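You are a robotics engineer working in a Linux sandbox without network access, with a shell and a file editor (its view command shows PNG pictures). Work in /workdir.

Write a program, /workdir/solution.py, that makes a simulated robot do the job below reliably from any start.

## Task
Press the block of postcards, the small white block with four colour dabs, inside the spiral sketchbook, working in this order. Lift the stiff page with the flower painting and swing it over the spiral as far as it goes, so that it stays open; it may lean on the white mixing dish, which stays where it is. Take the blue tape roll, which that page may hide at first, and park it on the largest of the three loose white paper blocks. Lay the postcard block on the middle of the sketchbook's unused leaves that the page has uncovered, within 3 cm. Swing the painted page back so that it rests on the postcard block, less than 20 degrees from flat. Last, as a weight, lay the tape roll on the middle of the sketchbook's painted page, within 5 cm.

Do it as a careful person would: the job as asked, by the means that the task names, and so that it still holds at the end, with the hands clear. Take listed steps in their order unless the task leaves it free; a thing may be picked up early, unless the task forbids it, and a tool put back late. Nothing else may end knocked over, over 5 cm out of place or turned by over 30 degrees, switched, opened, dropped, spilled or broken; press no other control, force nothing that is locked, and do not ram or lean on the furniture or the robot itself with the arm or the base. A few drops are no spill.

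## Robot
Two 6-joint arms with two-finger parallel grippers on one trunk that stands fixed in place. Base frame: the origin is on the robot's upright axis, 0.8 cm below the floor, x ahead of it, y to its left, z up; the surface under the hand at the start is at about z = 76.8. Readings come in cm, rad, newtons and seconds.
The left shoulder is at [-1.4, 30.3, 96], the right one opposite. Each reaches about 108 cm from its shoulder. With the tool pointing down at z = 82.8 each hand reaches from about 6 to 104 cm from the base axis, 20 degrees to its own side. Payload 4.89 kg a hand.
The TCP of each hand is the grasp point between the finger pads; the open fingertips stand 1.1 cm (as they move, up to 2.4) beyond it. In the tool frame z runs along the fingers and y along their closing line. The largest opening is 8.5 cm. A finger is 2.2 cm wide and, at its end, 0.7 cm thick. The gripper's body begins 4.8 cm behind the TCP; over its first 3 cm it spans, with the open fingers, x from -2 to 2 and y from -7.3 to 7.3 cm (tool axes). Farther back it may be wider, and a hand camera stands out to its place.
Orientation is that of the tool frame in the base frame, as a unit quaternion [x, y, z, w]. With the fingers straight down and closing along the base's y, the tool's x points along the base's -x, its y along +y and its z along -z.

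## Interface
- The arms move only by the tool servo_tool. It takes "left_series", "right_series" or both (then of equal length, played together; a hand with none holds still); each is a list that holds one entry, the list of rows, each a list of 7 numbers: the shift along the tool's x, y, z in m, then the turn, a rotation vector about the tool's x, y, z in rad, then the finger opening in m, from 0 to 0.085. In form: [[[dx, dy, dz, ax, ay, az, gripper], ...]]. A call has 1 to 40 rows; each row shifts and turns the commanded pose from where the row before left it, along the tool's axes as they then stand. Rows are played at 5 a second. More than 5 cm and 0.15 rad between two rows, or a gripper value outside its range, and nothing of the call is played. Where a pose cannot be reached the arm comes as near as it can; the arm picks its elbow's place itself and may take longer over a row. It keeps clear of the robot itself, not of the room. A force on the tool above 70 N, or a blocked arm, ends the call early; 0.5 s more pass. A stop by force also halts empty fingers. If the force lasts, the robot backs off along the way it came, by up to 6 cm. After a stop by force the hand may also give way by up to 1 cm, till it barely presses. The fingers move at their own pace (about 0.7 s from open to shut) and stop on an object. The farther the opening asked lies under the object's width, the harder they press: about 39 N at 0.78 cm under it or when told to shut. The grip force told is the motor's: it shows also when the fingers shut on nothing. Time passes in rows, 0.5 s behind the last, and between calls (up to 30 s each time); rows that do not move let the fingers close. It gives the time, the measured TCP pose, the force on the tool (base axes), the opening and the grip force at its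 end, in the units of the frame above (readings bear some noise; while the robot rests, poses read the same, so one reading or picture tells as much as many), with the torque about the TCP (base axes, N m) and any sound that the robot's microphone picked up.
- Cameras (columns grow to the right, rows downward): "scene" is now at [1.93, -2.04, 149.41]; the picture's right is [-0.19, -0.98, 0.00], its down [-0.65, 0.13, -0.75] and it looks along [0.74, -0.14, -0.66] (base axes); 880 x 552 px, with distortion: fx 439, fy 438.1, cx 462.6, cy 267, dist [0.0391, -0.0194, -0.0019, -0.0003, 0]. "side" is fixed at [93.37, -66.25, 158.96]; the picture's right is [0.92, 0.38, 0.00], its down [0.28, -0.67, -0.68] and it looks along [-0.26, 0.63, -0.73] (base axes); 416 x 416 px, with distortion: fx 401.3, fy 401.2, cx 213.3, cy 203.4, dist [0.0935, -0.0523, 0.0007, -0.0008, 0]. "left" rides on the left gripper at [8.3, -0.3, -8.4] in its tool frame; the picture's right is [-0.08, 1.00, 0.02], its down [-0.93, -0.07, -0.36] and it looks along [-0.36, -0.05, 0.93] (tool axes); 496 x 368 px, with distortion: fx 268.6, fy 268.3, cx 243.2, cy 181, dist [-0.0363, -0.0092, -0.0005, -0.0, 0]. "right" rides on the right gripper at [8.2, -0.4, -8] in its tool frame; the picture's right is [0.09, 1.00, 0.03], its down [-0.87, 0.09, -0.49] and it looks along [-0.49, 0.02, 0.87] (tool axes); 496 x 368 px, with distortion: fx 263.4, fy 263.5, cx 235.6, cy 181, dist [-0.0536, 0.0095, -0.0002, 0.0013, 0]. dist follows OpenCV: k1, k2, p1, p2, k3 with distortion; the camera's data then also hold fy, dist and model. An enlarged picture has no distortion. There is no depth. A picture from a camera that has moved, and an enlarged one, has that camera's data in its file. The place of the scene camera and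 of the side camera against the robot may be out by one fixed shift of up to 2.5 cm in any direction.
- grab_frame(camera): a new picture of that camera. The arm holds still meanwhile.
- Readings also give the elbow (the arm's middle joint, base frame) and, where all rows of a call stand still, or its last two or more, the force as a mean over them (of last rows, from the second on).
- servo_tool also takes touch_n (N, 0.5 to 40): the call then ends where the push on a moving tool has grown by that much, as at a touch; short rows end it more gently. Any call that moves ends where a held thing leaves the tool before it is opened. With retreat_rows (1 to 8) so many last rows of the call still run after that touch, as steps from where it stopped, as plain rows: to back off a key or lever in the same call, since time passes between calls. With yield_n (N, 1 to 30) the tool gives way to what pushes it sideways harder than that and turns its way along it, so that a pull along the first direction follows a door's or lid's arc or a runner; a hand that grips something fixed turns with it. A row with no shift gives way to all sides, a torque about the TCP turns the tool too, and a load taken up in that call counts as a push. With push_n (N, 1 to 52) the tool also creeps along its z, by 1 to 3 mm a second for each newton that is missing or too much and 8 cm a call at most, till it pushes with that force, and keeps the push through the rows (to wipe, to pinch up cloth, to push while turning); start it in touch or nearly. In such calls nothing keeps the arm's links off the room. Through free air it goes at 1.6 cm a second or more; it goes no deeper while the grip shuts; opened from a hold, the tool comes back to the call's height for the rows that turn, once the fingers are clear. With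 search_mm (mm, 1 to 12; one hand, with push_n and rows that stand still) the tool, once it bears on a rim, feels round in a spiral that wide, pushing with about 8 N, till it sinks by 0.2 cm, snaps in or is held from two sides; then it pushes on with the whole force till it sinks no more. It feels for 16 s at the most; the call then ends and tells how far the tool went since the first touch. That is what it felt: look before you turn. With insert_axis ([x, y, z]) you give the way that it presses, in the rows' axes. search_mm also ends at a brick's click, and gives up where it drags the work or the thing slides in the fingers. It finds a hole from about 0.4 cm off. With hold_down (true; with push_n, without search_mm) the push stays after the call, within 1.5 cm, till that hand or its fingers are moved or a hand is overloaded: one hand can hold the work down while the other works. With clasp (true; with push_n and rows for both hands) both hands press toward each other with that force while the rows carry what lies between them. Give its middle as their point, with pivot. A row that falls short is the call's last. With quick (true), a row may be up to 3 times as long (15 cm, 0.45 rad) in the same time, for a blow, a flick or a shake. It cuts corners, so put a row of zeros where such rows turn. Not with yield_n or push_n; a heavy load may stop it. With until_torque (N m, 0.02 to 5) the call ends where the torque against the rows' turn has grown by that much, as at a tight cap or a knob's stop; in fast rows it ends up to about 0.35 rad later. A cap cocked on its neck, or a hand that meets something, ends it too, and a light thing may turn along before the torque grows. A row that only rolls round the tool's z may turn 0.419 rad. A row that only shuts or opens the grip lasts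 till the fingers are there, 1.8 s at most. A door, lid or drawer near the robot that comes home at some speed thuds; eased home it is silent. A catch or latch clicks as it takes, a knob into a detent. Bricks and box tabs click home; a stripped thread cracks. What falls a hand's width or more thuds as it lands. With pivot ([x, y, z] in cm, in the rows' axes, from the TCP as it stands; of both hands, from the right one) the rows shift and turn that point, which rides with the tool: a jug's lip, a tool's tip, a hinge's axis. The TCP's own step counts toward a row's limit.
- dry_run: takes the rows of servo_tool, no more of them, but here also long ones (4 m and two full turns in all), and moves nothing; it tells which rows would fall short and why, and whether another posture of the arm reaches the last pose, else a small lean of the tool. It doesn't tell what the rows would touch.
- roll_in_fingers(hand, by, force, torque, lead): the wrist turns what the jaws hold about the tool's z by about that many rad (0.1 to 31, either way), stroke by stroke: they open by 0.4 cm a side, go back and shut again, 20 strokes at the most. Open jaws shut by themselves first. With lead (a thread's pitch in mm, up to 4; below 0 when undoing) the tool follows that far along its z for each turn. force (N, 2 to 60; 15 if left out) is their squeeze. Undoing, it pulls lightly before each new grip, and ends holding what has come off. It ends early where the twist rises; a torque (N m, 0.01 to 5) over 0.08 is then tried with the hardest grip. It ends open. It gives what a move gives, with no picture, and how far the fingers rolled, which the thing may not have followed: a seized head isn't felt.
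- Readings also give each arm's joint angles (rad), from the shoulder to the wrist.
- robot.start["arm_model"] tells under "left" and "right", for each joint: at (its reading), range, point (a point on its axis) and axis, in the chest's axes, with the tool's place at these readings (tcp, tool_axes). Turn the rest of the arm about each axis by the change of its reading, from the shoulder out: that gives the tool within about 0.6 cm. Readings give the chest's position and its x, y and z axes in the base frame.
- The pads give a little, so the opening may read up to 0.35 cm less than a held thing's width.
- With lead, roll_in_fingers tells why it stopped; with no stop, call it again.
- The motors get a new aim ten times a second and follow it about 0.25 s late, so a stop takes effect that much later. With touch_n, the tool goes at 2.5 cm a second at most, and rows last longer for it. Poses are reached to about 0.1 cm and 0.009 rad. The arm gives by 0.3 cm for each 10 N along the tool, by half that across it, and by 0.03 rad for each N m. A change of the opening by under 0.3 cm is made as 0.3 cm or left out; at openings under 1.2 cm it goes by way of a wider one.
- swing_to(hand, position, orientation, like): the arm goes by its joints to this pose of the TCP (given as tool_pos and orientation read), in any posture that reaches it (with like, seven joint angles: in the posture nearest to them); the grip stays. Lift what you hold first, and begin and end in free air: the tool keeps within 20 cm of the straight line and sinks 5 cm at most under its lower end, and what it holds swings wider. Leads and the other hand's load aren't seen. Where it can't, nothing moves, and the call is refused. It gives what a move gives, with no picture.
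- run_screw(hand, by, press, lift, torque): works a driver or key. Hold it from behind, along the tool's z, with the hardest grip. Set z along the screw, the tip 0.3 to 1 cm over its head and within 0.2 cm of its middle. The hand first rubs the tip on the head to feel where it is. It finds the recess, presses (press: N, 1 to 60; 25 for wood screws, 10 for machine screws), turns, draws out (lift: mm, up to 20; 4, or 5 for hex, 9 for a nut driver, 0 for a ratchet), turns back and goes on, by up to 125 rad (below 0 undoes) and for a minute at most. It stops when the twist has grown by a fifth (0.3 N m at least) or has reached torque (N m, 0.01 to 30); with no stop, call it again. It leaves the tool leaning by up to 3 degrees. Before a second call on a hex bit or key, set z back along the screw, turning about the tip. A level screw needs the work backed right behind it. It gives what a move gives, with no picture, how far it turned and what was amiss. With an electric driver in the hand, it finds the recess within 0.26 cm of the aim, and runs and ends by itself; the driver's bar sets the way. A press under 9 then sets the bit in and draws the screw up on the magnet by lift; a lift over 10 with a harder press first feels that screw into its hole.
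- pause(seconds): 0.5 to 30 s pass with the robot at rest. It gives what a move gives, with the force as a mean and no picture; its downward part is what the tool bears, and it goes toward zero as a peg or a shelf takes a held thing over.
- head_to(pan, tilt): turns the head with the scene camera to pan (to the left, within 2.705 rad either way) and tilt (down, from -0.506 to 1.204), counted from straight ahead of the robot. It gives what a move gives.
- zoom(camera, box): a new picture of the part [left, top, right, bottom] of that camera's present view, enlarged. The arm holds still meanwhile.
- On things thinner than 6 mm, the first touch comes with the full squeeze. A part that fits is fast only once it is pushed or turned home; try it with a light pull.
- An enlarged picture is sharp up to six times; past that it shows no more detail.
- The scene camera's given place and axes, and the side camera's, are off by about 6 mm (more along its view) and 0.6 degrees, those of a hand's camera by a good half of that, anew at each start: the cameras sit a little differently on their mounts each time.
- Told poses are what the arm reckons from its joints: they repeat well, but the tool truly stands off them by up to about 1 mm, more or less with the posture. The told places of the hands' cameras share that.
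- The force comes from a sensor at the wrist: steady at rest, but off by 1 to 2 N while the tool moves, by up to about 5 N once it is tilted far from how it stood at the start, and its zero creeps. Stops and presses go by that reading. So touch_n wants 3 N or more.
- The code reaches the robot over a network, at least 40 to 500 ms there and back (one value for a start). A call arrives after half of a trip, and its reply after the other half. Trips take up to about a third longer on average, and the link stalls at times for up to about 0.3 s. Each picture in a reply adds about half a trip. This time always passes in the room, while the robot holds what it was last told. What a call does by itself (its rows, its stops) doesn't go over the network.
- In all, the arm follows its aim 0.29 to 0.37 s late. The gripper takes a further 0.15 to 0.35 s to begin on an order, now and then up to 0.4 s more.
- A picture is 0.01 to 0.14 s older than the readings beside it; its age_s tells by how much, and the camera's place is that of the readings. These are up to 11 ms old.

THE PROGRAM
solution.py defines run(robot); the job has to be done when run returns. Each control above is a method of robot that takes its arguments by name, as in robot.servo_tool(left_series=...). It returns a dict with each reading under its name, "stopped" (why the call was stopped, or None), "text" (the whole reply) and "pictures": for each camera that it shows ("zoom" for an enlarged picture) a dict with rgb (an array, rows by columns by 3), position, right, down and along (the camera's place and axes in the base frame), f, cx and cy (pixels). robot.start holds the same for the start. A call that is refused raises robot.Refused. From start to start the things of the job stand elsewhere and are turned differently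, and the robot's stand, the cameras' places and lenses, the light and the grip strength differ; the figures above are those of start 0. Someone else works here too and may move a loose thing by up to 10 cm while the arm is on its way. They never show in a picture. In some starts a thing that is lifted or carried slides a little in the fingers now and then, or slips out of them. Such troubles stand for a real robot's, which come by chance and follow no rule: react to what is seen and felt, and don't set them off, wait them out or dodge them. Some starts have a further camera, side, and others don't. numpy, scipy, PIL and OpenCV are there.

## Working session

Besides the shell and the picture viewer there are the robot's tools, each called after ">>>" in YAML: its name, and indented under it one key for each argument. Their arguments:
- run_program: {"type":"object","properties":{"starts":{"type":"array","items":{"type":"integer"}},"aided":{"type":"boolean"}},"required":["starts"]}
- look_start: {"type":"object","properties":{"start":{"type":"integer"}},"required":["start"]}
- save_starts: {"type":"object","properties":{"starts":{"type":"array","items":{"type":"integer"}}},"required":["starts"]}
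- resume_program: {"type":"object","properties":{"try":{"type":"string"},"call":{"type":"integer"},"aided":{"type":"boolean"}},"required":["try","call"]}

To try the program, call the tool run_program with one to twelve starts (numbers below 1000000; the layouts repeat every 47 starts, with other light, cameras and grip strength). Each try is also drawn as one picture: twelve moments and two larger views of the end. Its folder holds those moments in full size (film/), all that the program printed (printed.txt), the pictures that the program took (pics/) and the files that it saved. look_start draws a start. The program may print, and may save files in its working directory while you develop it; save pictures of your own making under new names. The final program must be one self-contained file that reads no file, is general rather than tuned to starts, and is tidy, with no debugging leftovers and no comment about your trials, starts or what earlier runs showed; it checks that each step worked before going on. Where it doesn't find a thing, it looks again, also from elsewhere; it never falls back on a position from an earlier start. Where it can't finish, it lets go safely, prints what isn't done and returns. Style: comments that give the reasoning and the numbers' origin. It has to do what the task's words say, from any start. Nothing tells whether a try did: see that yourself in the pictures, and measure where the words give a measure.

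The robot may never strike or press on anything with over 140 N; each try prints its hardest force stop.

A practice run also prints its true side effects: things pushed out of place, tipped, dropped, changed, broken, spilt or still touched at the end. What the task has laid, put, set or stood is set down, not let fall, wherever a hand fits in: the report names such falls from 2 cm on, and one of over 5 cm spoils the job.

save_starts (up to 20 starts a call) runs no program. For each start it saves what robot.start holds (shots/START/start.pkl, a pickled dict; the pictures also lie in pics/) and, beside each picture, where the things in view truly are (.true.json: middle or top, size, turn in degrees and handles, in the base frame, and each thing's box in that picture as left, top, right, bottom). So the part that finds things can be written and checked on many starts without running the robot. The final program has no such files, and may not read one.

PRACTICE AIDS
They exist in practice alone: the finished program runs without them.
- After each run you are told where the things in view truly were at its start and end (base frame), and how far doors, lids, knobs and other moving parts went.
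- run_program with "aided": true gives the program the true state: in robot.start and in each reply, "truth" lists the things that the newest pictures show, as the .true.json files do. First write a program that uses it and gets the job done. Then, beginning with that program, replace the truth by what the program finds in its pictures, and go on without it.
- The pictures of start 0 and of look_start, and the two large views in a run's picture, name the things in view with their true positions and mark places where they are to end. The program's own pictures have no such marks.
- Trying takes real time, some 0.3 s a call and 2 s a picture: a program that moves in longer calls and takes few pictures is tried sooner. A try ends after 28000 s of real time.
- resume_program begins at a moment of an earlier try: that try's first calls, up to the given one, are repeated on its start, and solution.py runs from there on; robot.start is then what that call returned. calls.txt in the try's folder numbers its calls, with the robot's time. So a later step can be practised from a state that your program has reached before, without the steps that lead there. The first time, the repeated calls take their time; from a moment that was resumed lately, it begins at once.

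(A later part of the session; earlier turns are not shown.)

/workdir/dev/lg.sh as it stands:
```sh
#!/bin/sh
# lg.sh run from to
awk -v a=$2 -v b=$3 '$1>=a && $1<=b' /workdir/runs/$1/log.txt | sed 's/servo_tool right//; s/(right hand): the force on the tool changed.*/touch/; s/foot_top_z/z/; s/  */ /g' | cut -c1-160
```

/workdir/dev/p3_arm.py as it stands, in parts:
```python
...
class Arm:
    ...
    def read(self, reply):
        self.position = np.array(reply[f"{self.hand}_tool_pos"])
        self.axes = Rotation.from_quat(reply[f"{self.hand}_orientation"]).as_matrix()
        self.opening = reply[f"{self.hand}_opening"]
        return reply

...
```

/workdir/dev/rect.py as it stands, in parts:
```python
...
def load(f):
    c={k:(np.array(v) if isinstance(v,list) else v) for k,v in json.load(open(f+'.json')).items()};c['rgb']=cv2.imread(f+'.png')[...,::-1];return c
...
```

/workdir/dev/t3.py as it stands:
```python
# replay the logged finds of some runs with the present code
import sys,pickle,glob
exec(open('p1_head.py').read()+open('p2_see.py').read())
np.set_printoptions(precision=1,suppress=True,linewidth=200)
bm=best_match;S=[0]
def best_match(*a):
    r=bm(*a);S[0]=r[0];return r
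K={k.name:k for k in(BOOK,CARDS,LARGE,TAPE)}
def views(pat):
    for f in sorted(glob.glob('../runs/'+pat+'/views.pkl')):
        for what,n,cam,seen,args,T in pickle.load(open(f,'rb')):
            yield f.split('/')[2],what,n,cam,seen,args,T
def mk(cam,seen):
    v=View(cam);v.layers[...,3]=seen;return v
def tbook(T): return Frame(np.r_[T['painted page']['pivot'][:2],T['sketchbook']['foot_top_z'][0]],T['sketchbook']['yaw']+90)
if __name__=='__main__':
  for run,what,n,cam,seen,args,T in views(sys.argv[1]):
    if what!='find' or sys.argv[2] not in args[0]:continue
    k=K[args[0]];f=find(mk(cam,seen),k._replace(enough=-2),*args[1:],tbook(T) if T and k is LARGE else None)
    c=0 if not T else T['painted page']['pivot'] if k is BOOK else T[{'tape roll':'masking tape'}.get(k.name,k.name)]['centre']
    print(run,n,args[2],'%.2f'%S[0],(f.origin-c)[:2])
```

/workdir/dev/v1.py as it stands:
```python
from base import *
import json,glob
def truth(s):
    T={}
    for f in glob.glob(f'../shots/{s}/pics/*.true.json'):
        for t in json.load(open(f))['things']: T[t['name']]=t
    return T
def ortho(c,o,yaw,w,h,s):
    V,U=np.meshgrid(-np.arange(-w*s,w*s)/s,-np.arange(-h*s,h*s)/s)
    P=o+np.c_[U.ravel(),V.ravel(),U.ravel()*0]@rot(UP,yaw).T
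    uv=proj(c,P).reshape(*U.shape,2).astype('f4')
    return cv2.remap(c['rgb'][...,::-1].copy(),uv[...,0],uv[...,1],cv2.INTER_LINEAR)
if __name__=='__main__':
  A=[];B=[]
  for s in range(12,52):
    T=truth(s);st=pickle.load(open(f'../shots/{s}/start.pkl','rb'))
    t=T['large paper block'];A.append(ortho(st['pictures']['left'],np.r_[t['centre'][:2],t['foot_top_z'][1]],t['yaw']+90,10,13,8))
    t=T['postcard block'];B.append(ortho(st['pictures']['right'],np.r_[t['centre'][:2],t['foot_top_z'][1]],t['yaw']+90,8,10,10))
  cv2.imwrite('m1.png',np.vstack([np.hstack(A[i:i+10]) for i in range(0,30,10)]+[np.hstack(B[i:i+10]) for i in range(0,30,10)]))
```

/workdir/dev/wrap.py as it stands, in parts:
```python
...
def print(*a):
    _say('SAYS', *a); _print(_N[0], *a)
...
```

```bash
cd /workdir; cat > dev/chk.py <<'E'
import sys,glob,pickle,numpy as np,re
for d in sorted(glob.glob('runs/'+sys.argv[1])):
    V=pickle.load(open(d+'/views.pkl','rb'))
    L=open(d+'/log.txt').read().splitlines()
    n=[int(l.split()[0]) for l in L if 'STEP lay_cards' in l]
    if not n: print(d,'no lay'); continue
    T=[v[-1] for v in V if v[1]<=n[0]][-1]
    t,b=T['masking tape'],T['large paper block']
    F=max(np.linalg.norm(eval(m.group(1))) for l in L for m in [re.search(r'F (\[.*?\])',l)] if m)
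    lo={}
    for l in L:
        m=re.search(r'FIND (.*) reach (\d+) score (\S+) (\S)',l)
        if m and m.group(2)!='45': lo.setdefault(m.group(1)[:4]+m.group(2),[]).append(float(m.group(3)))
    print(d[5:],'tape-large',np.round(np.array(t['centre'])-b['centre'],1),'page',T['painted page']['now'],'F %.0f'%F,{k:min(v) for k,v in lo.items()})
E
python3 dev/chk.py '020*'; dev/lg.sh 020_start7 19 50
```

```text
020_start11 tape-large [ 0.1 -0.5  1.8] page 155.8 F 9 {'larg13': 0.91, 'sket13': 0.66, 'tape13': 0.66, 'post13': 0.84, 'post6': 0.71}
020_start12 tape-large [ 0.3 -0.3  1.8] page 157.3 F 8 {'larg13': 0.73, 'sket13': 0.58, 'tape13': 0.63, 'post13': 0.85, 'post6': 0.75}
020_start14 tape-large [0.  0.3 1.8] page 157.5 F 11 {'larg13': 0.84, 'sket13': 0.68, 'tape13': 0.72, 'post13': 0.82, 'post6': 0.72}
020_start15 tape-large [ 0.4 -0.2  1.8] page 158.7 F 10 {'larg13': 0.61, 'sket13': 0.59, 'tape13': 0.72, 'post13': 0.77, 'post6': 0.68}
020_start16 tape-large [0.4 0.  1.8] page 157.9 F 7 {'larg13': 0.69, 'sket13': 0.65, 'tape13': 0.69, 'post13': 0.83, 'post6': 0.69}
020_start17 tape-large [-0.6 -0.2  1.8] page 156.3 F 9 {'larg13': 0.87, 'sket13': 0.61, 'tape13': 0.73, 'post13': 0.68, 'post6': 0.62}
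020_start18 tape-large [-0.2  0.1  1.8] page 156.0 F 10 {'larg13': 0.91, 'sket13': 0.58, 'tape13': 0.7, 'post13': 0.8, 'post6': 0.7}
020_start20 tape-large [-0.6 -0.5  1.8] page 158.2 F 10 {'larg13': 0.84, 'sket13': 0.67, 'tape13': 0.75, 'post13': 0.81, 'post6': 0.73}
020_start21 tape-large [ 0.1 -0.2  1.8] page 156.6 F 8 {'larg13': 0.94, 'sket13': 0.65, 'tape13': 0.71, 'post13': 0.86, 'post6': 0.73}
020_start22 tape-large [-0.2 -0.6  1.8] page 159.6 F 11 {'larg13': 0.93, 'sket13': 0.57, 'tape13': 0.72, 'post13': 0.84, 'post6': 0.72}
020_start6 tape-large [ 0.7 -0.2  1.8] page 163.4 F 9 {'larg13': 0.89, 'sket13': 0.64, 'tape13': 0.73, 'post13': 0.84, 'post6': 0.7}
020_start7 tape-large [-0.1  0.4  1.8] page 161.8 F 10 {'larg13': 0.9, 'sket13': 0.56, 'tape13': 0.56, 'post13': 0.55, 'post6': 0.72}
 19 FIND large paper block reach 13 score 0.94 [58.9 16. 75.4] err [-0.1 0.2] -0.3
 20 t 78.8 [90.56, -15.56, 90.7] F [0.6, -0.4, 0.7] op 8.52 {} 
 21 FIND tape roll reach 13 score 0.62 [ 93.1 -14.6 76.2] err [-0. 0.] 0.0
 22 t 81.5 [93.06, -19.21, 81.78] F [-0.3, 0.2, 0.7] op 5.2 {} 
 22 masking tape moved [-5.3 -5.9 0. ] to [87.8, -20.5, 77.5] {'yaw': -96.0, 'tilt': 0, 'z': [76.2, 78.7]}
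 23 t 84.0 [93.09, -19.21, 80.75] F [0.2, -0.1, 0.5] op 5.2 {'touch_n': 4} in row 7 touch
 23 SAYS Once more, because a finger came down on top of the tape roll.
 24 t 88.6 [55.55, 16.22, 103.79] F [-0.3, -0.2, -0.2] op 8.52 {} 
 25 FIND large paper block reach 13 score 0.94 [59. 16. 75.4] err [-0. 0.2] 0.0
 26 t 94.3 [90.22, -14.88, 90.44] F [1.0, -0.5, 0.6] op 8.52 {} 
 27 FIND tape roll reach 13 score 0.56 [ 87.9 -20.2 76.2] err [0.1 0.3] 0.0
 28 t 97.3 [88.71, -19.77, 91.04] F [-0.2, 0.1, 0.4] op 8.52 {} 
 29 FIND tape roll reach 13 score 0.65 [ 87.8 -20.3 76.2] err [-0. 0.2] 0.0
 30 t 99.6 [87.78, -15.53, 81.72] F [-0.2, -0.2, 0.3] op 5.2 {} 
 31 t 104.0 [87.82, -15.55, 78.28] F [0.5, -0.2, 0.8] op 5.2 {'touch_n': 4} in row 17 touch
 32 t 105.2 [87.81, -15.56, 78.82] F [0.0, 0.0, 0.0] op 5.2 {} 
 33 t 107.6 [87.81, -15.56, 78.8] F [0.3, 0.2, 0.0] op 1.92 {} 
 33 masking tape moved [0. 0.3 0. ] to [87.8, -20.2, 77.5] {'yaw': -96.0, 'tilt': 0, 'z': [76.2, 78.7]}
 34 t 109.2 [87.8, -15.66, 82.18] F [0.2, 0.0, -1.2] op 1.92 {} 
 34 masking tape moved [ 0. -0.1 3.4] to [87.8, -20.3, 80.9] {'yaw': -96.0, 'tilt': 1, 'z': [79.5, 82.2]}
 35 t 111.7 [69.71, -11.94, 82.32] F [0.2, -0.1, 0.0] op 0.0 {} in row 8 (right hand): the held thing left the tool; the commanded 
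 35 masking tape moved [-13.1 0.6 -3.8] to [74.7, -19.7, 77.1] {'yaw': -97.0, 'tilt': 5, 'z': [75.4, 78.9]}
 35 SAYS Once more, because the right hand was stopped (stopped in row 8 (right hand): the held thing left the tool; the commanded pose is now the measured one)
 36 t 113.8 [69.71, -11.96, 82.33] F [0.4, -0.4, 0.1] op 4.52 {} 
 37 t 117.4 [55.68, 16.47, 103.54] F [0.3, 0.0, 0.2] op 8.52 {} 
 38 FIND large paper block reach 13 score 0.94 [59. 16. 75.4] err [-0. 0.2] 0.0
 39 t 122.7 [70.61, -17.14, 90.08] F [0.3, 0.6, 0.6] op 8.52 {} 
 40 FIND tape roll reach 13 score 0.64 [ 74.8 -19.5 75.4] err [0.1 0.2] 0.0
 41 t 125.2 [75.71, -19.11, 90.13] F [0.1, 0.3, 0.4] op 8.52 {} 
 42 FIND tape roll reach 13 score 0.74 [ 74.8 -19.5 75.4] err [0.1 0.2] 0.0
 43 t 127.6 [74.78, -14.81, 80.94] F [0.3, 0.1, 0.1] op 5.2 {} 
 44 t 132.0 [74.84, -14.81, 77.44] F [-0.1, -0.4, 0.9] op 5.2 {'touch_n': 4} in row 17 touch
 45 t 133.2 [74.82, -14.83, 77.96] F [0.0, -0.4, -0.3] op 5.2 {} 
 46 t 135.2 [74.82, -14.82, 77.96] F [-0.3, -0.2, -0.2] op 1.92 {} 
 46 masking tape moved [0.1 0.3 0. ] to [74.8, -19.4, 77.1] {'yaw': -96.0, 'tilt': 5, 'z': [75.4, 78.9]}
 47 t 137.1 [74.84, -14.9, 82.33] F [0.2, 0.1, -1.4] op 1.89 {} 
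 47 masking tape moved [ 0. -0.1 4.3] to [74.8, -19.5, 81.4] {'yaw': -96.0, 'tilt': 4, 'z': [79.8, 83.1]}
 48 t 141.3 [58.91, 20.76, 82.2] F [-0.3, -0.4, -0.9] op 1.89 {} 
 48 masking tape moved [-16. 35.7 -0.1] to [58.8, 16.2, 81.3] {'yaw': -96.0, 'tilt': 4, 'z': [79.6, 83.0]}
 49 t 145.5 [58.9, 20.72, 79.04] F [-0.3, -0.1, 0.6] op 1.89 {'touch_n': 4} in row 16 touch
 49 masking tape moved [ 0. -0.1 -3.2] to [58.8, 16.1, 78.1] {'yaw': -96.0, 'tilt': 4, 'z': [76.5, 79.8]}
 50 t 147.2 [58.9, 20.73, 79.04] F [0.0, 0.1, 0.6] op 4.52 {} 
 50 masking tape moved [ 0.1 0.1 -0.4] to [58.9, 16.2, 77.7] {'yaw': -96.0, 'tilt': 0, 'z': [76.5, 79.0]}
```

>>> run_program:
  starts: [23,24,25,26,27,28,31,32,34,35,36,37]
  aided: true

```text
start 23: the program ran to its end; ended at 276 s after 97 calls; force stops 0; side effects: none; picture: runs/021_start23/film.png
truly, at the start (base frame, cm): painted page middle [95.8, -15.0, 82.7], turned to 28.2 degrees (shut 0.0, open 180.0); masking tape middle [95.6, -15.5, 78.7], turned -93.0 degrees; large paper block middle [63.4, 11.3, 77.2], turned -27.0 degrees; postcard block middle [63.4, -16.0, 77.0], turned -93.0 degrees; sketchbook middle [95.8, -16.0, 77.5], turned -92.0 degrees
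truly, at the end (base frame, cm): painted page middle [96.0, -16.3, 78.9], turned to 7.5 degrees (shut 0.0, open 180.0); masking tape middle [96.1, -16.8, 80.3], turned -93.0 degrees; large paper block middle [63.4, 11.3, 77.2], turned -27.0 degrees; postcard block middle [95.4, -16.6, 77.8], turned -92.0 degrees; sketchbook middle [96.0, -16.0, 77.5], turned -92.0 degrees
truly, parts that move: painted page turns from 0 (shut) to 180 (open) degrees: 28.2 at the start, 7.5 to 162.1 on the way, 7.5 at the end; sketchbook cover turns from 0 (shut) to 180 (open) degrees: 180 at the start, 180 to 180 on the way, 180 at the end
97 The postcard block is pressed in the sketchbook, under the tape roll.

start 24: the program ran to its end; ended at 282 s after 114 calls; force stops 0; side effects: none; picture: runs/021_start24/film.png
truly, at the start (base frame, cm): painted page middle [92.8, -20.1, 81.3], turned to 28.2 degrees (shut 0.0, open 180.0); masking tape middle [92.5, -20.6, 77.3], turned -95.0 degrees; large paper block middle [62.5, -2.6, 75.8], turned 2.0 degrees; postcard block middle [66.2, -27.1, 75.6], turned -95.0 degrees; sketchbook middle [92.7, -21.1, 76.2], turned -95.0 degrees; ochre yellow paint pan middle [77.7, -45.2, 76.1], turned -91.0 degrees; crimson paint pan middle [77.8, -40.7, 76.1], turned -92.0 degrees; forest green paint pan middle [77.5, -49.7, 76.1], turned -92.0 degrees; white paint pan middle [77.4, -54.1, 76.1], turned -91.0 degrees; lemon yellow paint pan middle [80.4, -45.2, 76.1], turned -91.0 degrees; rose madder paint pan middle [80.5, -40.7, 76.1], turned -91.0 degrees; pine green paint pan middle [80.3, -49.8, 76.1], turned -91.0 degrees; blue grey paint pan middle [80.1, -54.4, 76.1], turned -92.0 degrees; olive green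 paint pan middle [83.1, -45.5, 76.1], turned -91.0 degrees; carmine paint pan middle [83.2, -41.0, 76.1], turned -92.0 degrees; black paint pan middle [83.0, -49.9, 76.1], turned -92.0 degrees
truly, at the end (base frame, cm): painted page middle [93.0, -21.5, 77.5], turned to 7.2 degrees (shut 0.0, open 180.0); masking tape middle [92.8, -21.7, 78.8], turned -101.0 degrees; large paper block middle [62.5, -2.6, 75.8], turned 2.0 degrees; postcard block middle [92.5, -22.0, 76.4], turned -95.0 degrees; sketchbook middle [93.0, -21.2, 76.2], turned -95.0 degrees
truly, parts that move: painted page turns from 0 (shut) to 180 (open) degrees: 28.2 at the start, 7.2 to 160.1 on the way, 7.2 at the end; sketchbook cover turns from 0 (shut) to 180 (open) degrees: 180 at the start, 180 to 180 on the way, 180 at the end
94 Once more, because a finger came down on top of the tape roll.
114 The postcard block is pressed in the sketchbook, under the tape roll.

start 25: the program ran to its end; ended at 257 s after 97 calls; force stops 0; side effects: none; picture: runs/021_start25/film.png
truly, at the start (base frame, cm): painted page middle [92.3, -3.7, 81.8], turned to 28.2 degrees (shut 0.0, open 180.0); masking tape middle [92.2, -4.2, 77.8], turned -84.0 degrees; large paper block middle [56.0, 19.0, 76.3], turned 42.0 degrees; postcard block middle [58.5, -12.7, 76.2], turned -84.0 degrees; sketchbook middle [92.5, -4.7, 76.7], turned -83.0 degrees
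truly, at the end (base frame, cm): painted page middle [92.7, -4.9, 78.2], turned to 8.0 degrees (shut 0.0, open 180.0); masking tape middle [92.7, -4.7, 79.4], turned -88.0 degrees; large paper block middle [56.0, 19.0, 76.3], turned 42.0 degrees; postcard block middle [92.4, -5.0, 77.0], turned -82.0 degrees; sketchbook middle [92.7, -4.7, 76.7], turned -83.0 degrees
truly, parts that move: painted page turns from 0 (shut) to 180 (open) degrees: 28.2 at the start, 7.9 to 161.6 on the way, 8 at the end; sketchbook cover turns from 0 (shut) to 180 (open) degrees: 180 at the start, 180 to 180 on the way, 180 at the end
97 The postcard block is pressed in the sketchbook, under the tape roll.

start 26: the program ran to its end; ended at 250 s after 97 calls; force stops 0; side effects: none; picture: runs/021_start26/film.png
truly, at the start (base frame, cm): painted page middle [97.2, -20.8, 82.6], turned to 28.2 degrees (shut 0.0, open 180.0); masking tape middle [97.0, -21.4, 78.6], turned -94.0 degrees; large paper block middle [72.0, -2.3, 77.0], turned 159.0 degrees; postcard block middle [68.5, -30.3, 76.9], turned -94.0 degrees; sketchbook middle [97.2, -21.8, 77.4], turned -93.0 degrees; crimson paint pan middle [82.6, -42.2, 77.3], turned -84.0 degrees
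truly, at the end (base frame, cm): painted page middle [97.4, -22.1, 78.9], turned to 7.9 degrees (shut 0.0, open 180.0); masking tape middle [97.2, -22.5, 80.2], turned -93.0 degrees; large paper block middle [72.0, -2.3, 77.0], turned 159.0 degrees; postcard block middle [96.9, -22.1, 77.7], turned -93.0 degrees; sketchbook middle [97.4, -21.8, 77.4], turned -93.0 degrees
truly, parts that move: painted page turns from 0 (shut) to 180 (open) degrees: 28.2 at the start, 7.9 to 156.1 on the way, 7.9 at the end; sketchbook cover turns from 0 (shut) to 180 (open) degrees: 180 at the start, 180 to 180 on the way, 180 at the end
97 The postcard block is pressed in the sketchbook, under the tape roll.

start 27: the program ran to its end; ended at 326 s after 121 calls; force stops 0; side effects: none; picture: runs/021_start27/film.png
truly, at the start (base frame, cm): painted page middle [93.0, -15.3, 81.1], turned to 28.2 degrees (shut 0.0, open 180.0); masking tape middle [92.8, -15.8, 77.1], turned -91.0 degrees; large paper block middle [56.4, 9.3, 75.6], turned -154.0 degrees; postcard block middle [69.6, -17.4, 75.5], turned -91.0 degrees; sketchbook middle [93.0, -16.3, 76.0], turned -90.0 degrees
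truly, at the end (base frame, cm): painted page middle [93.2, -16.5, 77.4], turned to 7.9 degrees (shut 0.0, open 180.0); masking tape middle [92.9, -17.2, 78.8], turned -79.0 degrees; large paper block middle [56.4, 9.3, 75.6], turned -154.0 degrees; postcard block middle [92.5, -16.5, 76.3], turned -89.0 degrees; sketchbook middle [93.2, -16.3, 76.0], turned -90.0 degrees
truly, parts that move: painted page turns from 0 (shut) to 180 (open) degrees: 28.2 at the start, 7.9 to 158.7 on the way, 7.9 at the end; sketchbook cover turns from 0 (shut) to 180 (open) degrees: 180 at the start, 180 to 180 on the way, 180 at the end
31 Once more, because the right hand was stopped (stopped in row 6 (right hand): the held thing left the tool; the commanded pose is now the measured one).
121 The postcard block is pressed in the sketchbook, under the tape roll.

start 28: the program ran to its end; ended at 284 s after 97 calls; force stops 0; side effects: none; picture: runs/021_start28/film.png
truly, at the start (base frame, cm): painted page middle [95.9, -3.6, 81.5], turned to 28.2 degrees (shut 0.0, open 180.0); masking tape middle [95.7, -4.1, 77.5], turned -87.0 degrees; large paper block middle [59.0, 17.7, 76.0], turned -179.0 degrees; postcard block middle [60.0, -7.4, 75.9], turned -87.0 degrees; sketchbook middle [96.0, -4.6, 76.4], turned -86.0 degrees; forest green paint pan middle [85.0, -32.5, 76.3], turned -92.0 degrees; ochre yellow paint pan middle [85.2, -28.0, 76.3], turned -92.0 degrees; white paint pan middle [84.9, -36.9, 76.3], turned -92.0 degrees; crimson paint pan middle [85.4, -23.5, 76.3], turned -92.0 degrees; pine green paint pan middle [87.8, -32.7, 76.3], turned -92.0 degrees; lemon yellow paint pan middle [88.0, -28.0, 76.3], turned -92.0 degrees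; blue grey paint pan middle [87.6, -37.2, 76.3], turned -92.0 degrees; rose madder paint pan middle [88.1, -23.5, 76.3], turned -92.0 degrees
truly, at the end (base frame, cm): painted page middle [96.2, -4.8, 78.0], turned to 8.7 degrees (shut 0.0, open 180.0); masking tape middle [95.5, -4.8, 79.3], turned -82.0 degrees; large paper block middle [59.0, 17.7, 76.0], turned -179.0 degrees; postcard block middle [95.8, -4.3, 76.7], turned -86.0 degrees; sketchbook middle [96.1, -4.5, 76.4], turned -86.0 degrees
truly, parts that move: painted page turns from 0 (shut) to 180 (open) degrees: 28.2 at the start, 8.6 to 159.3 on the way, 8.7 at the end; sketchbook cover turns from 0 (shut) to 180 (open) degrees: 180 at the start, 180 to 180 on the way, 180 at the end
97 The postcard block is pressed in the sketchbook, under the tape roll.

start 31: the program ran to its end; ended at 261 s after 104 calls; force stops 0; side effects: none; picture: runs/021_start31/film.png
truly, at the start (base frame, cm): painted page middle [93.1, -19.2, 81.1], turned to 28.2 degrees (shut 0.0, open 180.0); masking tape middle [92.9, -19.7, 77.1], turned -96.0 degrees; large paper block middle [68.2, 8.8, 75.6], turned -159.0 degrees; postcard block middle [66.0, -27.3, 75.4], turned -96.0 degrees; sketchbook middle [93.0, -20.2, 76.0], turned -95.0 degrees
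truly, at the end (base frame, cm): painted page middle [93.2, -20.5, 77.4], turned to 7.9 degrees (shut 0.0, open 180.0); masking tape middle [92.8, -20.5, 78.7], turned -93.0 degrees; large paper block middle [68.2, 8.8, 75.6], turned -159.0 degrees; postcard block middle [92.9, -20.5, 76.3], turned -95.0 degrees; sketchbook middle [93.2, -20.2, 76.0], turned -95.0 degrees
truly, parts that move: painted page turns from 0 (shut) to 180 (open) degrees: 28.2 at the start, 7.9 to 160.1 on the way, 7.9 at the end; sketchbook cover turns from 0 (shut) to 180 (open) degrees: 180 at the start, 180 to 180 on the way, 180 at the end
104 The postcard block is pressed in the sketchbook, under the tape roll.

start 32: the program ran to its end; ended at 274 s after 112 calls; force stops 0; side effects: none; picture: runs/021_start32/film.png
truly, at the start (base frame, cm): painted page middle [95.2, -1.6, 81.4], turned to 28.2 degrees (shut 0.0, open 180.0); masking tape middle [95.0, -2.2, 77.4], turned -87.0 degrees; large paper block middle [55.5, 12.0, 75.9], turned -175.0 degrees; postcard block middle [70.8, -12.4, 75.8], turned -87.0 degrees; sketchbook middle [95.3, -2.7, 76.3], turned -87.0 degrees
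truly, at the end (base frame, cm): painted page middle [95.5, -2.9, 77.8], turned to 8.0 degrees (shut 0.0, open 180.0); masking tape middle [95.3, -2.9, 79.1], turned -87.0 degrees; large paper block middle [55.5, 12.0, 75.9], turned -175.0 degrees; postcard block middle [95.3, -2.8, 76.6], turned -87.0 degrees; sketchbook middle [95.5, -2.6, 76.3], turned -87.0 degrees
truly, parts that move: painted page turns from 0 (shut) to 180 (open) degrees: 28.2 at the start, 8 to 158.8 on the way, 8 at the end; sketchbook cover turns from 0 (shut) to 180 (open) degrees: 180 at the start, 180 to 180 on the way, 180 at the end
23 Once more, because a finger came down on top of the tape roll.
112 The postcard block is pressed in the sketchbook, under the tape roll.

start 34: the program ran to its end; ended at 262 s after 97 calls; force stops 0; side effects: none; picture: runs/021_start34/film.png
truly, at the start (base frame, cm): painted page middle [92.9, -4.8, 81.6], turned to 28.2 degrees (shut 0.0, open 180.0); masking tape middle [92.7, -5.4, 77.6], turned -84.0 degrees; large paper block middle [67.1, 9.0, 76.0], turned -174.0 degrees; postcard block middle [64.5, -14.2, 75.9], turned -84.0 degrees; sketchbook middle [93.0, -5.9, 76.4], turned -84.0 degrees; crimson paint pan middle [82.5, -25.2, 76.3], turned -85.0 degrees; ochre yellow paint pan middle [82.9, -29.7, 76.3], turned -85.0 degrees
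truly, at the end (base frame, cm): painted page middle [93.3, -6.2, 77.8], turned to 7.3 degrees (shut 0.0, open 180.0); masking tape middle [93.3, -6.8, 79.1], turned -82.0 degrees; large paper block middle [67.1, 9.0, 76.0], turned -174.0 degrees; postcard block middle [92.8, -6.7, 76.7], turned -85.0 degrees; sketchbook middle [93.3, -5.9, 76.4], turned -84.0 degrees
truly, parts that move: painted page turns from 0 (shut) to 180 (open) degrees: 28.2 at the start, 7.3 to 164.2 on the way, 7.3 at the end; sketchbook cover turns from 0 (shut) to 180 (open) degrees: 180 at the start, 180 to 180 on the way, 180 at the end
97 The postcard block is pressed in the sketchbook, under the tape roll.

start 35: the program ran to its end; ended at 248 s after 97 calls; force stops 0; side effects: none; picture: runs/021_start35/film.png
truly, at the start (base frame, cm): painted page middle [91.9, -16.7, 82.7], turned to 28.2 degrees (shut 0.0, open 180.0); masking tape middle [91.6, -17.2, 78.7], turned -96.0 degrees; large paper block middle [58.4, 15.7, 77.2], turned 120.0 degrees; postcard block middle [56.4, -18.2, 77.1], turned -96.0 degrees; sketchbook middle [91.8, -17.7, 77.6], turned -95.0 degrees; crimson paint pan middle [79.9, -34.5, 77.5], turned -102.0 degrees; ochre yellow paint pan middle [79.0, -38.9, 77.5], turned -101.0 degrees; forest green paint pan middle [78.1, -43.3, 77.5], turned -102.0 degrees; rose madder paint pan middle [82.6, -35.0, 77.5], turned -102.0 degrees; lemon yellow paint pan middle [81.7, -39.4, 77.5], turned -101.0 degrees; white paint pan middle [77.2, -47.6, 77.5], turned -101.0 degrees; pine green paint pan middle [80.7, -43.9, 77.5], turned -101.0 degrees; carmine paint pan middle [85.2, -35.7, 77.5], turned -102.0 degrees; olive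 green paint pan middle [84.3, -40.1, 77.5], turned -101.0 degrees; blue grey paint pan middle [79.8, -48.4, 77.5], turned -102.0 degrees; black paint pan middle [83.4, -44.5, 77.5], turned -102.0 degrees
truly, at the end (base frame, cm): painted page middle [91.9, -18.0, 79.1], turned to 7.9 degrees (shut 0.0, open 180.0); masking tape middle [92.0, -17.8, 80.3], turned -107.0 degrees; large paper block middle [58.4, 15.7, 77.2], turned 120.0 degrees; postcard block middle [91.4, -17.9, 77.9], turned -96.0 degrees; sketchbook middle [91.9, -17.7, 77.6], turned -96.0 degrees
truly, parts that move: painted page turns from 0 (shut) to 180 (open) degrees: 28.2 at the start, 7.9 to 161.6 on the way, 7.9 at the end; sketchbook cover turns from 0 (shut) to 180 (open) degrees: 180 at the start, 180 to 180 on the way, 180 at the end
97 The postcard block is pressed in the sketchbook, under the tape roll.

start 36: the program ran to its end; ended at 251 s after 92 calls; force stops 0; side effects: none; picture: runs/021_start36/film.png
truly, at the start (base frame, cm): painted page middle [91.9, -4.3, 82.4], turned to 28.2 degrees (shut 0.0, open 180.0); masking tape middle [91.7, -4.9, 78.4], turned -85.0 degrees; large paper block middle [59.0, 6.7, 76.9], turned -163.0 degrees; postcard block middle [52.8, -16.6, 76.7], turned -85.0 degrees; sketchbook middle [92.0, -5.3, 77.3], turned -84.0 degrees; ochre yellow paint pan middle [79.8, -29.4, 77.2], turned -82.0 degrees; forest green paint pan middle [80.5, -33.8, 77.2], turned -82.0 degrees; crimson paint pan middle [79.2, -25.0, 77.2], turned -82.0 degrees; white paint pan middle [81.1, -38.2, 77.2], turned -82.0 degrees; lemon yellow paint pan middle [82.5, -28.9, 77.2], turned -82.0 degrees; pine green paint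 pan middle [83.2, -33.6, 77.2], turned -82.0 degrees; rose madder paint pan middle [81.9, -24.5, 77.2], turned -82.0 degrees
truly, at the end (base frame, cm): painted page middle [92.3, -5.5, 78.6], turned to 7.6 degrees (shut 0.0, open 180.0); masking tape middle [92.1, -5.8, 80.0], turned -81.0 degrees; large paper block middle [59.0, 6.7, 76.9], turned -163.0 degrees; postcard block middle [91.9, -5.8, 77.5], turned -84.0 degrees; sketchbook middle [92.3, -5.3, 77.3], turned -84.0 degrees
truly, parts that move: painted page turns from 0 (shut) to 180 (open) degrees: 28.2 at the start, 7.5 to 159.6 on the way, 7.6 at the end; sketchbook cover turns from 0 (shut) to 180 (open) degrees: 180 at the start, 180 to 180 on the way, 180 at the end
92 The postcard block is pressed in the sketchbook, under the tape roll.

start 37: the program ran to its end; ended at 239 s after 92 calls; force stops 0; side effects: none; picture: runs/021_start37/film.png
truly, at the start (base frame, cm): painted page middle [92.1, -12.8, 82.8], turned to 28.2 degrees (shut 0.0, open 180.0); masking tape middle [91.9, -13.3, 78.8], turned -95.0 degrees; large paper block middle [63.8, 6.1, 77.2], turned 121.0 degrees; postcard block middle [52.3, -16.8, 77.1], turned -95.0 degrees; sketchbook middle [92.0, -13.8, 77.6], turned -94.0 degrees; crimson paint pan middle [80.6, -31.0, 77.5], turned -100.0 degrees; ochre yellow paint pan middle [79.9, -35.4, 77.5], turned -100.0 degrees; forest green paint pan middle [79.1, -39.8, 77.5], turned -100.0 degrees; rose madder paint pan middle [83.4, -31.3, 77.5], turned -100.0 degrees; lemon yellow paint pan middle [82.6, -35.8, 77.5], turned -100.0 degrees; white paint pan middle [78.4, -44.2, 77.5], turned -100.0 degrees; pine green paint pan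 middle [81.8, -40.4, 77.5], turned -100.0 degrees; carmine paint pan middle [86.0, -32.0, 77.5], turned -100.0 degrees; olive green paint pan middle [85.3, -36.5, 77.5], turned -100.0 degrees; blue grey paint pan middle [81.0, -44.9, 77.5], turned -100.0 degrees; black paint pan middle [84.5, -40.9, 77.5], turned -100.0 degrees
truly, at the end (base frame, cm): painted page middle [92.2, -14.1, 79.1], turned to 8.0 degrees (shut 0.0, open 180.0); masking tape middle [91.4, -14.5, 80.5], turned -84.0 degrees; large paper block middle [63.8, 6.1, 77.2], turned 121.0 degrees; postcard block middle [91.4, -13.9, 77.9], turned -94.0 degrees; sketchbook middle [92.2, -13.8, 77.6], turned -94.0 degrees
truly, parts that move: painted page turns from 0 (shut) to 180 (open) degrees: 28.2 at the start, 8 to 156.4 on the way, 8 at the end; sketchbook cover turns from 0 (shut) to 180 (open) degrees: 180 at the start, 180 to 180 on the way, 180 at the end
92 The postcard block is pressed in the sketchbook, under the tape roll.
```

```bash
cd /workdir; python3 dev/chk.py '021*'
```

```text
021_start23 tape-large [ 0.1 -0.5  1.8] page 162.1 F 9 {'larg13': 0.63, 'sket13': 0.6, 'tape13': 0.7, 'post13': 0.85, 'post6': 0.69}
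021_start24 tape-large [ 0.  -0.3  1.8] page 160.1 F 11 {'larg13': 0.84, 'sket13': 0.64, 'tape13': 0.71, 'post13': 0.81, 'post6': 0.67}
021_start25 tape-large [0.2 0.  1.8] page 161.6 F 10 {'larg13': 0.8, 'sket13': 0.64, 'tape13': 0.72, 'post13': 0.76, 'post6': 0.69}
021_start26 tape-large [-0.1 -0.4  1.8] page 156.1 F 11 {'larg13': 0.89, 'sket13': 0.56, 'tape13': 0.63, 'post13': 0.83, 'post6': 0.69}
021_start27 tape-large [-0.4 -0.4  1.8] page 158.7 F 10 {'larg30': 0.9, 'larg13': 0.71, 'sket13': 0.61, 'tape13': 0.67, 'post13': 0.82, 'post6': 0.68}
021_start28 tape-large [-0.4 -0.1  1.8] page 159.2 F 9 {'larg13': 0.82, 'sket13': 0.62, 'tape13': 0.73, 'post13': 0.77, 'post6': 0.67}
021_start31 tape-large [-0.1  0.2  1.8] page 160.0 F 13 {'larg13': 0.67, 'sket13': 0.58, 'tape13': 0.71, 'post13': 0.71, 'post6': 0.65}
021_start32 tape-large [-0.3  0.2  1.8] page 158.8 F 12 {'larg13': 0.93, 'sket13': 0.63, 'tape13': 0.73, 'post13': 0.65, 'post6': 0.71}
021_start34 tape-large [ 0.1 -0.5  1.8] page 164.2 F 8 {'larg13': 0.95, 'sket13': 0.65, 'tape13': 0.71, 'post13': 0.86, 'post6': 0.74}
021_start35 tape-large [ 0.1 -0.1  1.8] page 161.6 F 10 {'larg13': 0.93, 'sket13': 0.61, 'tape13': 0.73, 'post13': 0.84, 'post6': 0.69}
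021_start36 tape-large [-0.3 -0.6  1.8] page 159.6 F 7 {'larg13': 0.94, 'sket13': 0.63, 'tape13': 0.7, 'post13': 0.83, 'post6': 0.74}
021_start37 tape-large [-0.5 -0.1  1.8] page 156.4 F 9 {'larg13': 0.84, 'sket13': 0.57, 'tape13': 0.69, 'post13': 0.78, 'post6': 0.72}
```

```bash
cd /workdir; dev/lg.sh 021_start27 0 12; grep -h 'FIND.*reach 45' runs/02[01]*/log.txt | awk '{print $3, $(NF>12?7:7), $0}' | sed -E 's/.*FIND (\S+).*score (\S+) .*/\1 \2/' | sort | awk '{a[$1]=a[$1]" "$2} END{for(k in a) print k a[k]}'; ls runs/021_start27/pics | head
```

```text
 0 STEP survey
 1 servo_tool left t 3.3 [39.92, 48.31, 113.96] F [0.2, -0.5, 0.1] op 8.51 {} 
 2 t 6.1 [39.99, -48.27, 113.98] F [0.2, 0.4, -0.5] op 8.51 {} 
 4 FIND sketchbook reach 45 score 0.77 [90.8 -5. 76.5] err [-2.2 0.6] -0.3
 4 FIND large paper block reach 45 score 0.43 None 
 4 FIND postcard block reach 45 score 0.67 [ 67.5 -16.7 76.5] err [-2.1 0.7] 0.2
 6 FIND large paper block reach 45 score 0.45 None 
 7 t 26.4 [53.93, -16.2, 120.9] F [0.1, -0.1, -0.2] op 8.51 {} 
 8 FIND large paper block reach 30 score 0.90 [55.9 8.2 76.5] err [-0.5 -1.1] 0.0
 9 t 32.3 [45.6, 7.88, 102.99] F [0.7, 0.1, 0.1] op 8.51 {} 
 10 FIND large paper block reach 13 score 0.71 [55.1 9. 76.5] err [-1.3 -0.3] 0.0
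 11 t 35.9 [55.06, 8.97, 82.84] F [0.0, 0.3, 0.1] op 4.52 {} 
 12 t 40.9 [55.11, 9.02, 78.4] F [-0.3, -0.3, 1.5] op 4.52 {'touch_n': 4} in row 21 touch
large 0.43 0.45 0.85 0.86 0.87 0.87 0.89 0.90 0.90 0.91 0.92 0.92 0.92 0.93 0.94 0.94 0.95 0.95 0.95 0.96 0.96 0.96 0.97 0.97 0.97
sketchbook 0.69 0.69 0.74 0.74 0.75 0.75 0.75 0.75 0.76 0.76 0.76 0.76 0.76 0.77 0.77 0.78 0.78 0.79 0.79 0.79 0.79 0.79 0.80 0.85
postcard 0.67 0.84 0.84 0.85 0.85 0.86 0.86 0.87 0.87 0.87 0.87 0.88 0.88 0.88 0.88 0.88 0.89 0.89 0.89 0.89 0.90 0.90 0.90 0.90
000_left.json
000_left.png
000_right.json
000_right.png
000_scene.json
000_scene.png
000_side.json
000_side.png
005_zoom.json
005_zoom.png
```

View /workdir/runs/021_start27/film.png

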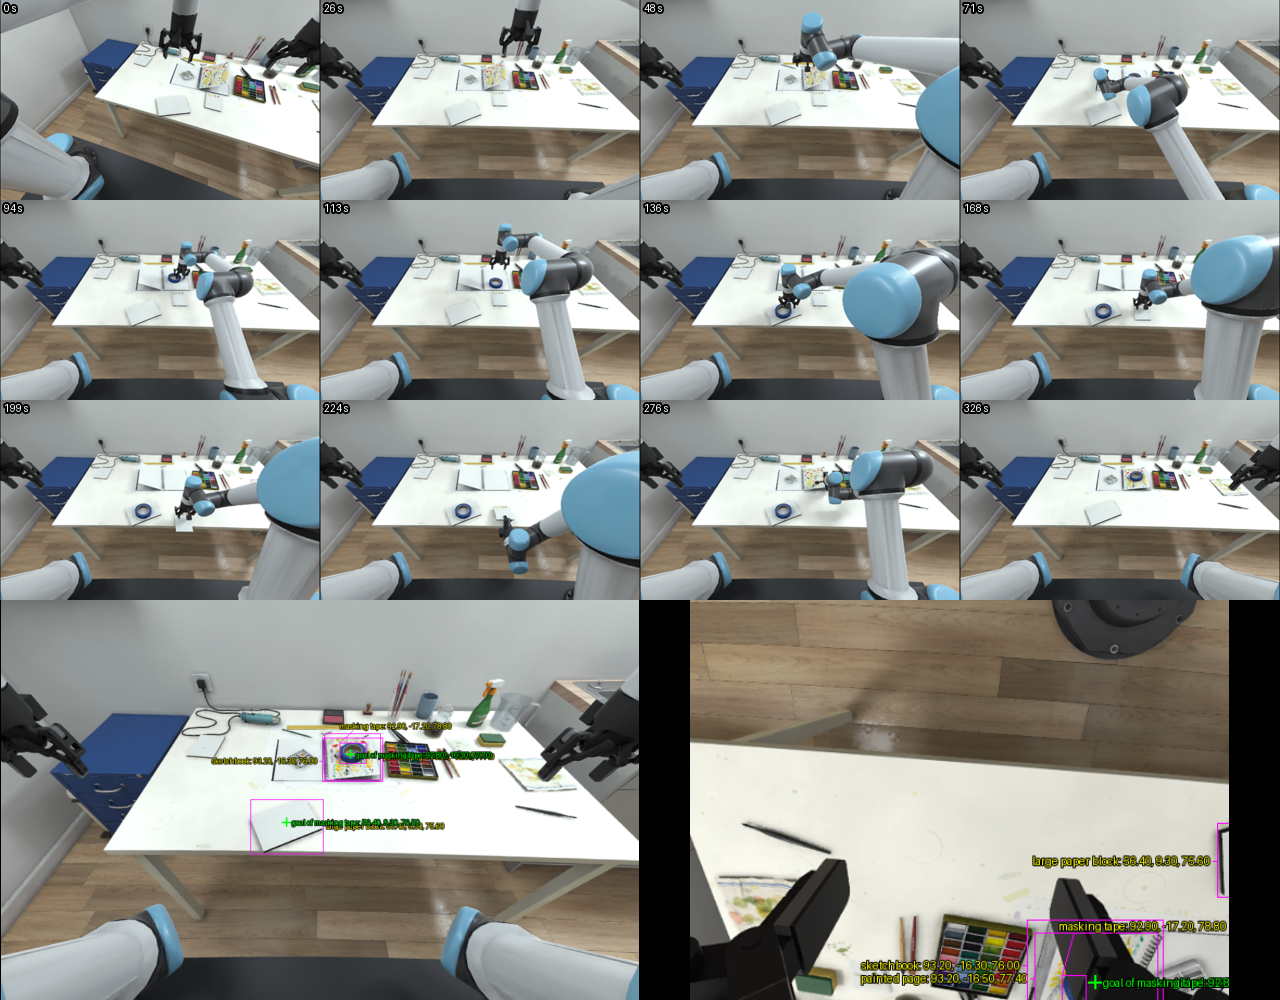

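>>> save_starts:
  starts: [1000,1001,1002,1003,1004,1005,1006,1007,1008,1009,1010,1011,1012,1013,1014,1015,1016,1017,1018,1019]

```text
shots/1000: start.pkl, pics/000_scene.true.json, pics/000_right.true.json, pics/000_left.true.json, pics/000_side.true.json
shots/1001: start.pkl, pics/000_scene.true.json, pics/000_right.true.json, pics/000_left.true.json, pics/000_side.true.json
shots/1002: start.pkl, pics/000_scene.true.json, pics/000_right.true.json, pics/000_left.true.json, pics/000_side.true.json
shots/1003: start.pkl, pics/000_scene.true.json, pics/000_right.true.json, pics/000_left.true.json, pics/000_side.true.json
shots/1004: start.pkl, pics/000_scene.true.json, pics/000_right.true.json, pics/000_left.true.json, pics/000_side.true.json
shots/1005: start.pkl, pics/000_scene.true.json, pics/000_right.true.json, pics/000_left.true.json, pics/000_side.true.json
shots/1006: start.pkl, pics/000_scene.true.json, pics/000_right.true.json, pics/000_left.true.json, pics/000_side.true.json
shots/1007: start.pkl, pics/000_scene.true.json, pics/000_right.true.json, pics/000_left.true.json, pics/000_side.true.json
shots/1008: start.pkl, pics/000_scene.true.json, pics/000_right.true.json, pics/000_left.true.json, pics/000_side.true.json
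shots/1009: start.pkl, pics/000_scene.true.json, pics/000_right.true.json, pics/000_left.true.json, pics/000_side.true.json
shots/1010: start.pkl, pics/000_scene.true.json, pics/000_right.true.json, pics/000_left.true.json, pics/000_side.true.json
shots/1011: start.pkl, pics/000_scene.true.json, pics/000_right.true.json, pics/000_left.true.json, pics/000_side.true.json
shots/1012: start.pkl, pics/000_scene.true.json, pics/000_right.true.json, pics/000_left.true.json, pics/000_side.true.json
shots/1013: start.pkl, pics/000_scene.true.json, pics/000_right.true.json, pics/000_left.true.json, pics/000_side.true.json
shots/1014: start.pkl, pics/000_scene.true.json, pics/000_right.true.json, pics/000_left.true.json, pics/000_side.true.json
shots/1015: start.pkl, pics/000_scene.true.json, pics/000_right.true.json, pics/000_left.true.json, pics/000_side.true.json
shots/1016: start.pkl, pics/000_scene.true.json, pics/000_right.true.json, pics/000_left.true.json, pics/000_side.true.json
shots/1017: start.pkl, pics/000_scene.true.json, pics/000_right.true.json, pics/000_left.true.json, pics/000_side.true.json
shots/1018: start.pkl, pics/000_scene.true.json, pics/000_right.true.json, pics/000_left.true.json, pics/000_side.true.json
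shots/1019: start.pkl, pics/000_scene.true.json, pics/000_right.true.json, pics/000_left.true.json, pics/000_side.true.json
```

```bash
cd /workdir; ls shots | wc -l; cat dev/t5.py
```

```text
72
# true and best false scores in overview pictures and start pictures
from t3 import *
from v1 import truth
import time
def both(v,kind,T,name,zt):
    c=np.array(T[name]['centre']);book=tbook(T);bt=bf=-1
    for h in kind.headings:
        fr=Frame([76,0,zt+kind.top],h);p=Plan(v,fr,45+kind.radius,.25);s=kind.score(p)
        s[np.hypot(p.u,p.v)>45]=-1
        if kind is LARGE:q=book.local(p.points);s[(q[...,0]>-18.35)&(abs(q[...,1])<28.5)]=-1
        d=np.linalg.norm(p.points[...,:2]-c[:2],axis=2)
        bt=max(bt,s[d<5.5].max());bf=max(bf,s[d>8].max())
    return '%.2f/%.2f'%(bt,bf)
for run,what,n,cam,seen,args,T in views('01[45]*'):
    if what=='find' and n==4 and 'large' in args[0]:
        t=time.time();v=mk(cam,seen);print(run,both(v,LARGE,T,'large paper block',76.5),both(v,CARDS,T,'postcard block',76.5),round(time.time()-t),flush=True)
for s in range(1,47,4):
    T=truth(s);st=pickle.load(open(f'../shots/{s}/start.pkl','rb'))
    print(s,[both(View(st['pictures'][c]),LARGE,T,'large paper block',76.5) for c in('left','right')],flush=True)
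```

>>> save_starts:
  starts: [1020,1021,1022,1023,1024,1025,1026,1027,1028,1029,1030,1031,1032,1033,1034,1035,1036,1037,1038,1039]

```text
shots/1020: start.pkl, pics/000_scene.true.json, pics/000_right.true.json, pics/000_left.true.json, pics/000_side.true.json
shots/1021: start.pkl, pics/000_scene.true.json, pics/000_right.true.json, pics/000_left.true.json, pics/000_side.true.json
shots/1022: start.pkl, pics/000_scene.true.json, pics/000_right.true.json, pics/000_left.true.json, pics/000_side.true.json
shots/1023: start.pkl, pics/000_scene.true.json, pics/000_right.true.json, pics/000_left.true.json, pics/000_side.true.json
shots/1024: start.pkl, pics/000_scene.true.json, pics/000_right.true.json, pics/000_left.true.json, pics/000_side.true.json
shots/1025: start.pkl, pics/000_scene.true.json, pics/000_right.true.json, pics/000_left.true.json, pics/000_side.true.json
shots/1026: start.pkl, pics/000_scene.true.json, pics/000_right.true.json, pics/000_left.true.json, pics/000_side.true.json
shots/1027: start.pkl, pics/000_scene.true.json, pics/000_right.true.json, pics/000_left.true.json, pics/000_side.true.json
shots/1028: start.pkl, pics/000_scene.true.json, pics/000_right.true.json, pics/000_left.true.json, pics/000_side.true.json
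shots/1029: start.pkl, pics/000_scene.true.json, pics/000_right.true.json, pics/000_left.true.json, pics/000_side.true.json
shots/1030: start.pkl, pics/000_scene.true.json, pics/000_right.true.json, pics/000_left.true.json, pics/000_side.true.json
shots/1031: start.pkl, pics/000_scene.true.json, pics/000_right.true.json, pics/000_left.true.json, pics/000_side.true.json
shots/1032: start.pkl, pics/000_scene.true.json, pics/000_right.true.json, pics/000_left.true.json, pics/000_side.true.json
shots/1033: start.pkl, pics/000_scene.true.json, pics/000_right.true.json, pics/000_left.true.json, pics/000_side.true.json
shots/1034: start.pkl, pics/000_scene.true.json, pics/000_right.true.json, pics/000_left.true.json, pics/000_side.true.json
shots/1035: start.pkl, pics/000_scene.true.json, pics/000_right.true.json, pics/000_left.true.json, pics/000_side.true.json
shots/1036: start.pkl, pics/000_scene.true.json, pics/000_right.true.json, pics/000_left.true.json, pics/000_side.true.json
shots/1037: start.pkl, pics/000_scene.true.json, pics/000_right.true.json, pics/000_left.true.json, pics/000_side.true.json
shots/1038: start.pkl, pics/000_scene.true.json, pics/000_right.true.json, pics/000_left.true.json, pics/000_side.true.json
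shots/1039: start.pkl, pics/000_scene.true.json, pics/000_right.true.json, pics/000_left.true.json, pics/000_side.true.json
```

>>> save_starts:
  starts: [1040,1041,1042,1043,1044,1045,1046,1047,1048,1049,1050,1051,1052,1053,1054,1055,1056,1057,1058,1059]

```text
shots/1040: start.pkl, pics/000_scene.true.json, pics/000_right.true.json, pics/000_left.true.json, pics/000_side.true.json
shots/1041: start.pkl, pics/000_scene.true.json, pics/000_right.true.json, pics/000_left.true.json, pics/000_side.true.json
shots/1042: start.pkl, pics/000_scene.true.json, pics/000_right.true.json, pics/000_left.true.json, pics/000_side.true.json
shots/1043: start.pkl, pics/000_scene.true.json, pics/000_right.true.json, pics/000_left.true.json, pics/000_side.true.json
shots/1044: start.pkl, pics/000_scene.true.json, pics/000_right.true.json, pics/000_left.true.json, pics/000_side.true.json
shots/1045: start.pkl, pics/000_scene.true.json, pics/000_right.true.json, pics/000_left.true.json, pics/000_side.true.json
shots/1046: start.pkl, pics/000_scene.true.json, pics/000_right.true.json, pics/000_left.true.json, pics/000_side.true.json
shots/1047: start.pkl, pics/000_scene.true.json, pics/000_right.true.json, pics/000_left.true.json, pics/000_side.true.json
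shots/1048: start.pkl, pics/000_scene.true.json, pics/000_right.true.json, pics/000_left.true.json, pics/000_side.true.json
shots/1049: start.pkl, pics/000_scene.true.json, pics/000_right.true.json, pics/000_left.true.json, pics/000_side.true.json
shots/1050: start.pkl, pics/000_scene.true.json, pics/000_right.true.json, pics/000_left.true.json, pics/000_side.true.json
shots/1051: start.pkl, pics/000_scene.true.json, pics/000_right.true.json, pics/000_left.true.json, pics/000_side.true.json
shots/1052: start.pkl, pics/000_scene.true.json, pics/000_right.true.json, pics/000_left.true.json, pics/000_side.true.json
shots/1053: start.pkl, pics/000_scene.true.json, pics/000_right.true.json, pics/000_left.true.json, pics/000_side.true.json
shots/1054: start.pkl, pics/000_scene.true.json, pics/000_right.true.json, pics/000_left.true.json, pics/000_side.true.json
shots/1055: start.pkl, pics/000_scene.true.json, pics/000_right.true.json, pics/000_left.true.json, pics/000_side.true.json
shots/1056: start.pkl, pics/000_scene.true.json, pics/000_right.true.json, pics/000_left.true.json, pics/000_side.true.json
shots/1057: start.pkl, pics/000_scene.true.json, pics/000_right.true.json, pics/000_left.true.json, pics/000_side.true.json
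shots/1058: start.pkl, pics/000_scene.true.json, pics/000_right.true.json, pics/000_left.true.json, pics/000_side.true.json
shots/1059: start.pkl, pics/000_scene.true.json, pics/000_right.true.json, pics/000_left.true.json, pics/000_side.true.json
```

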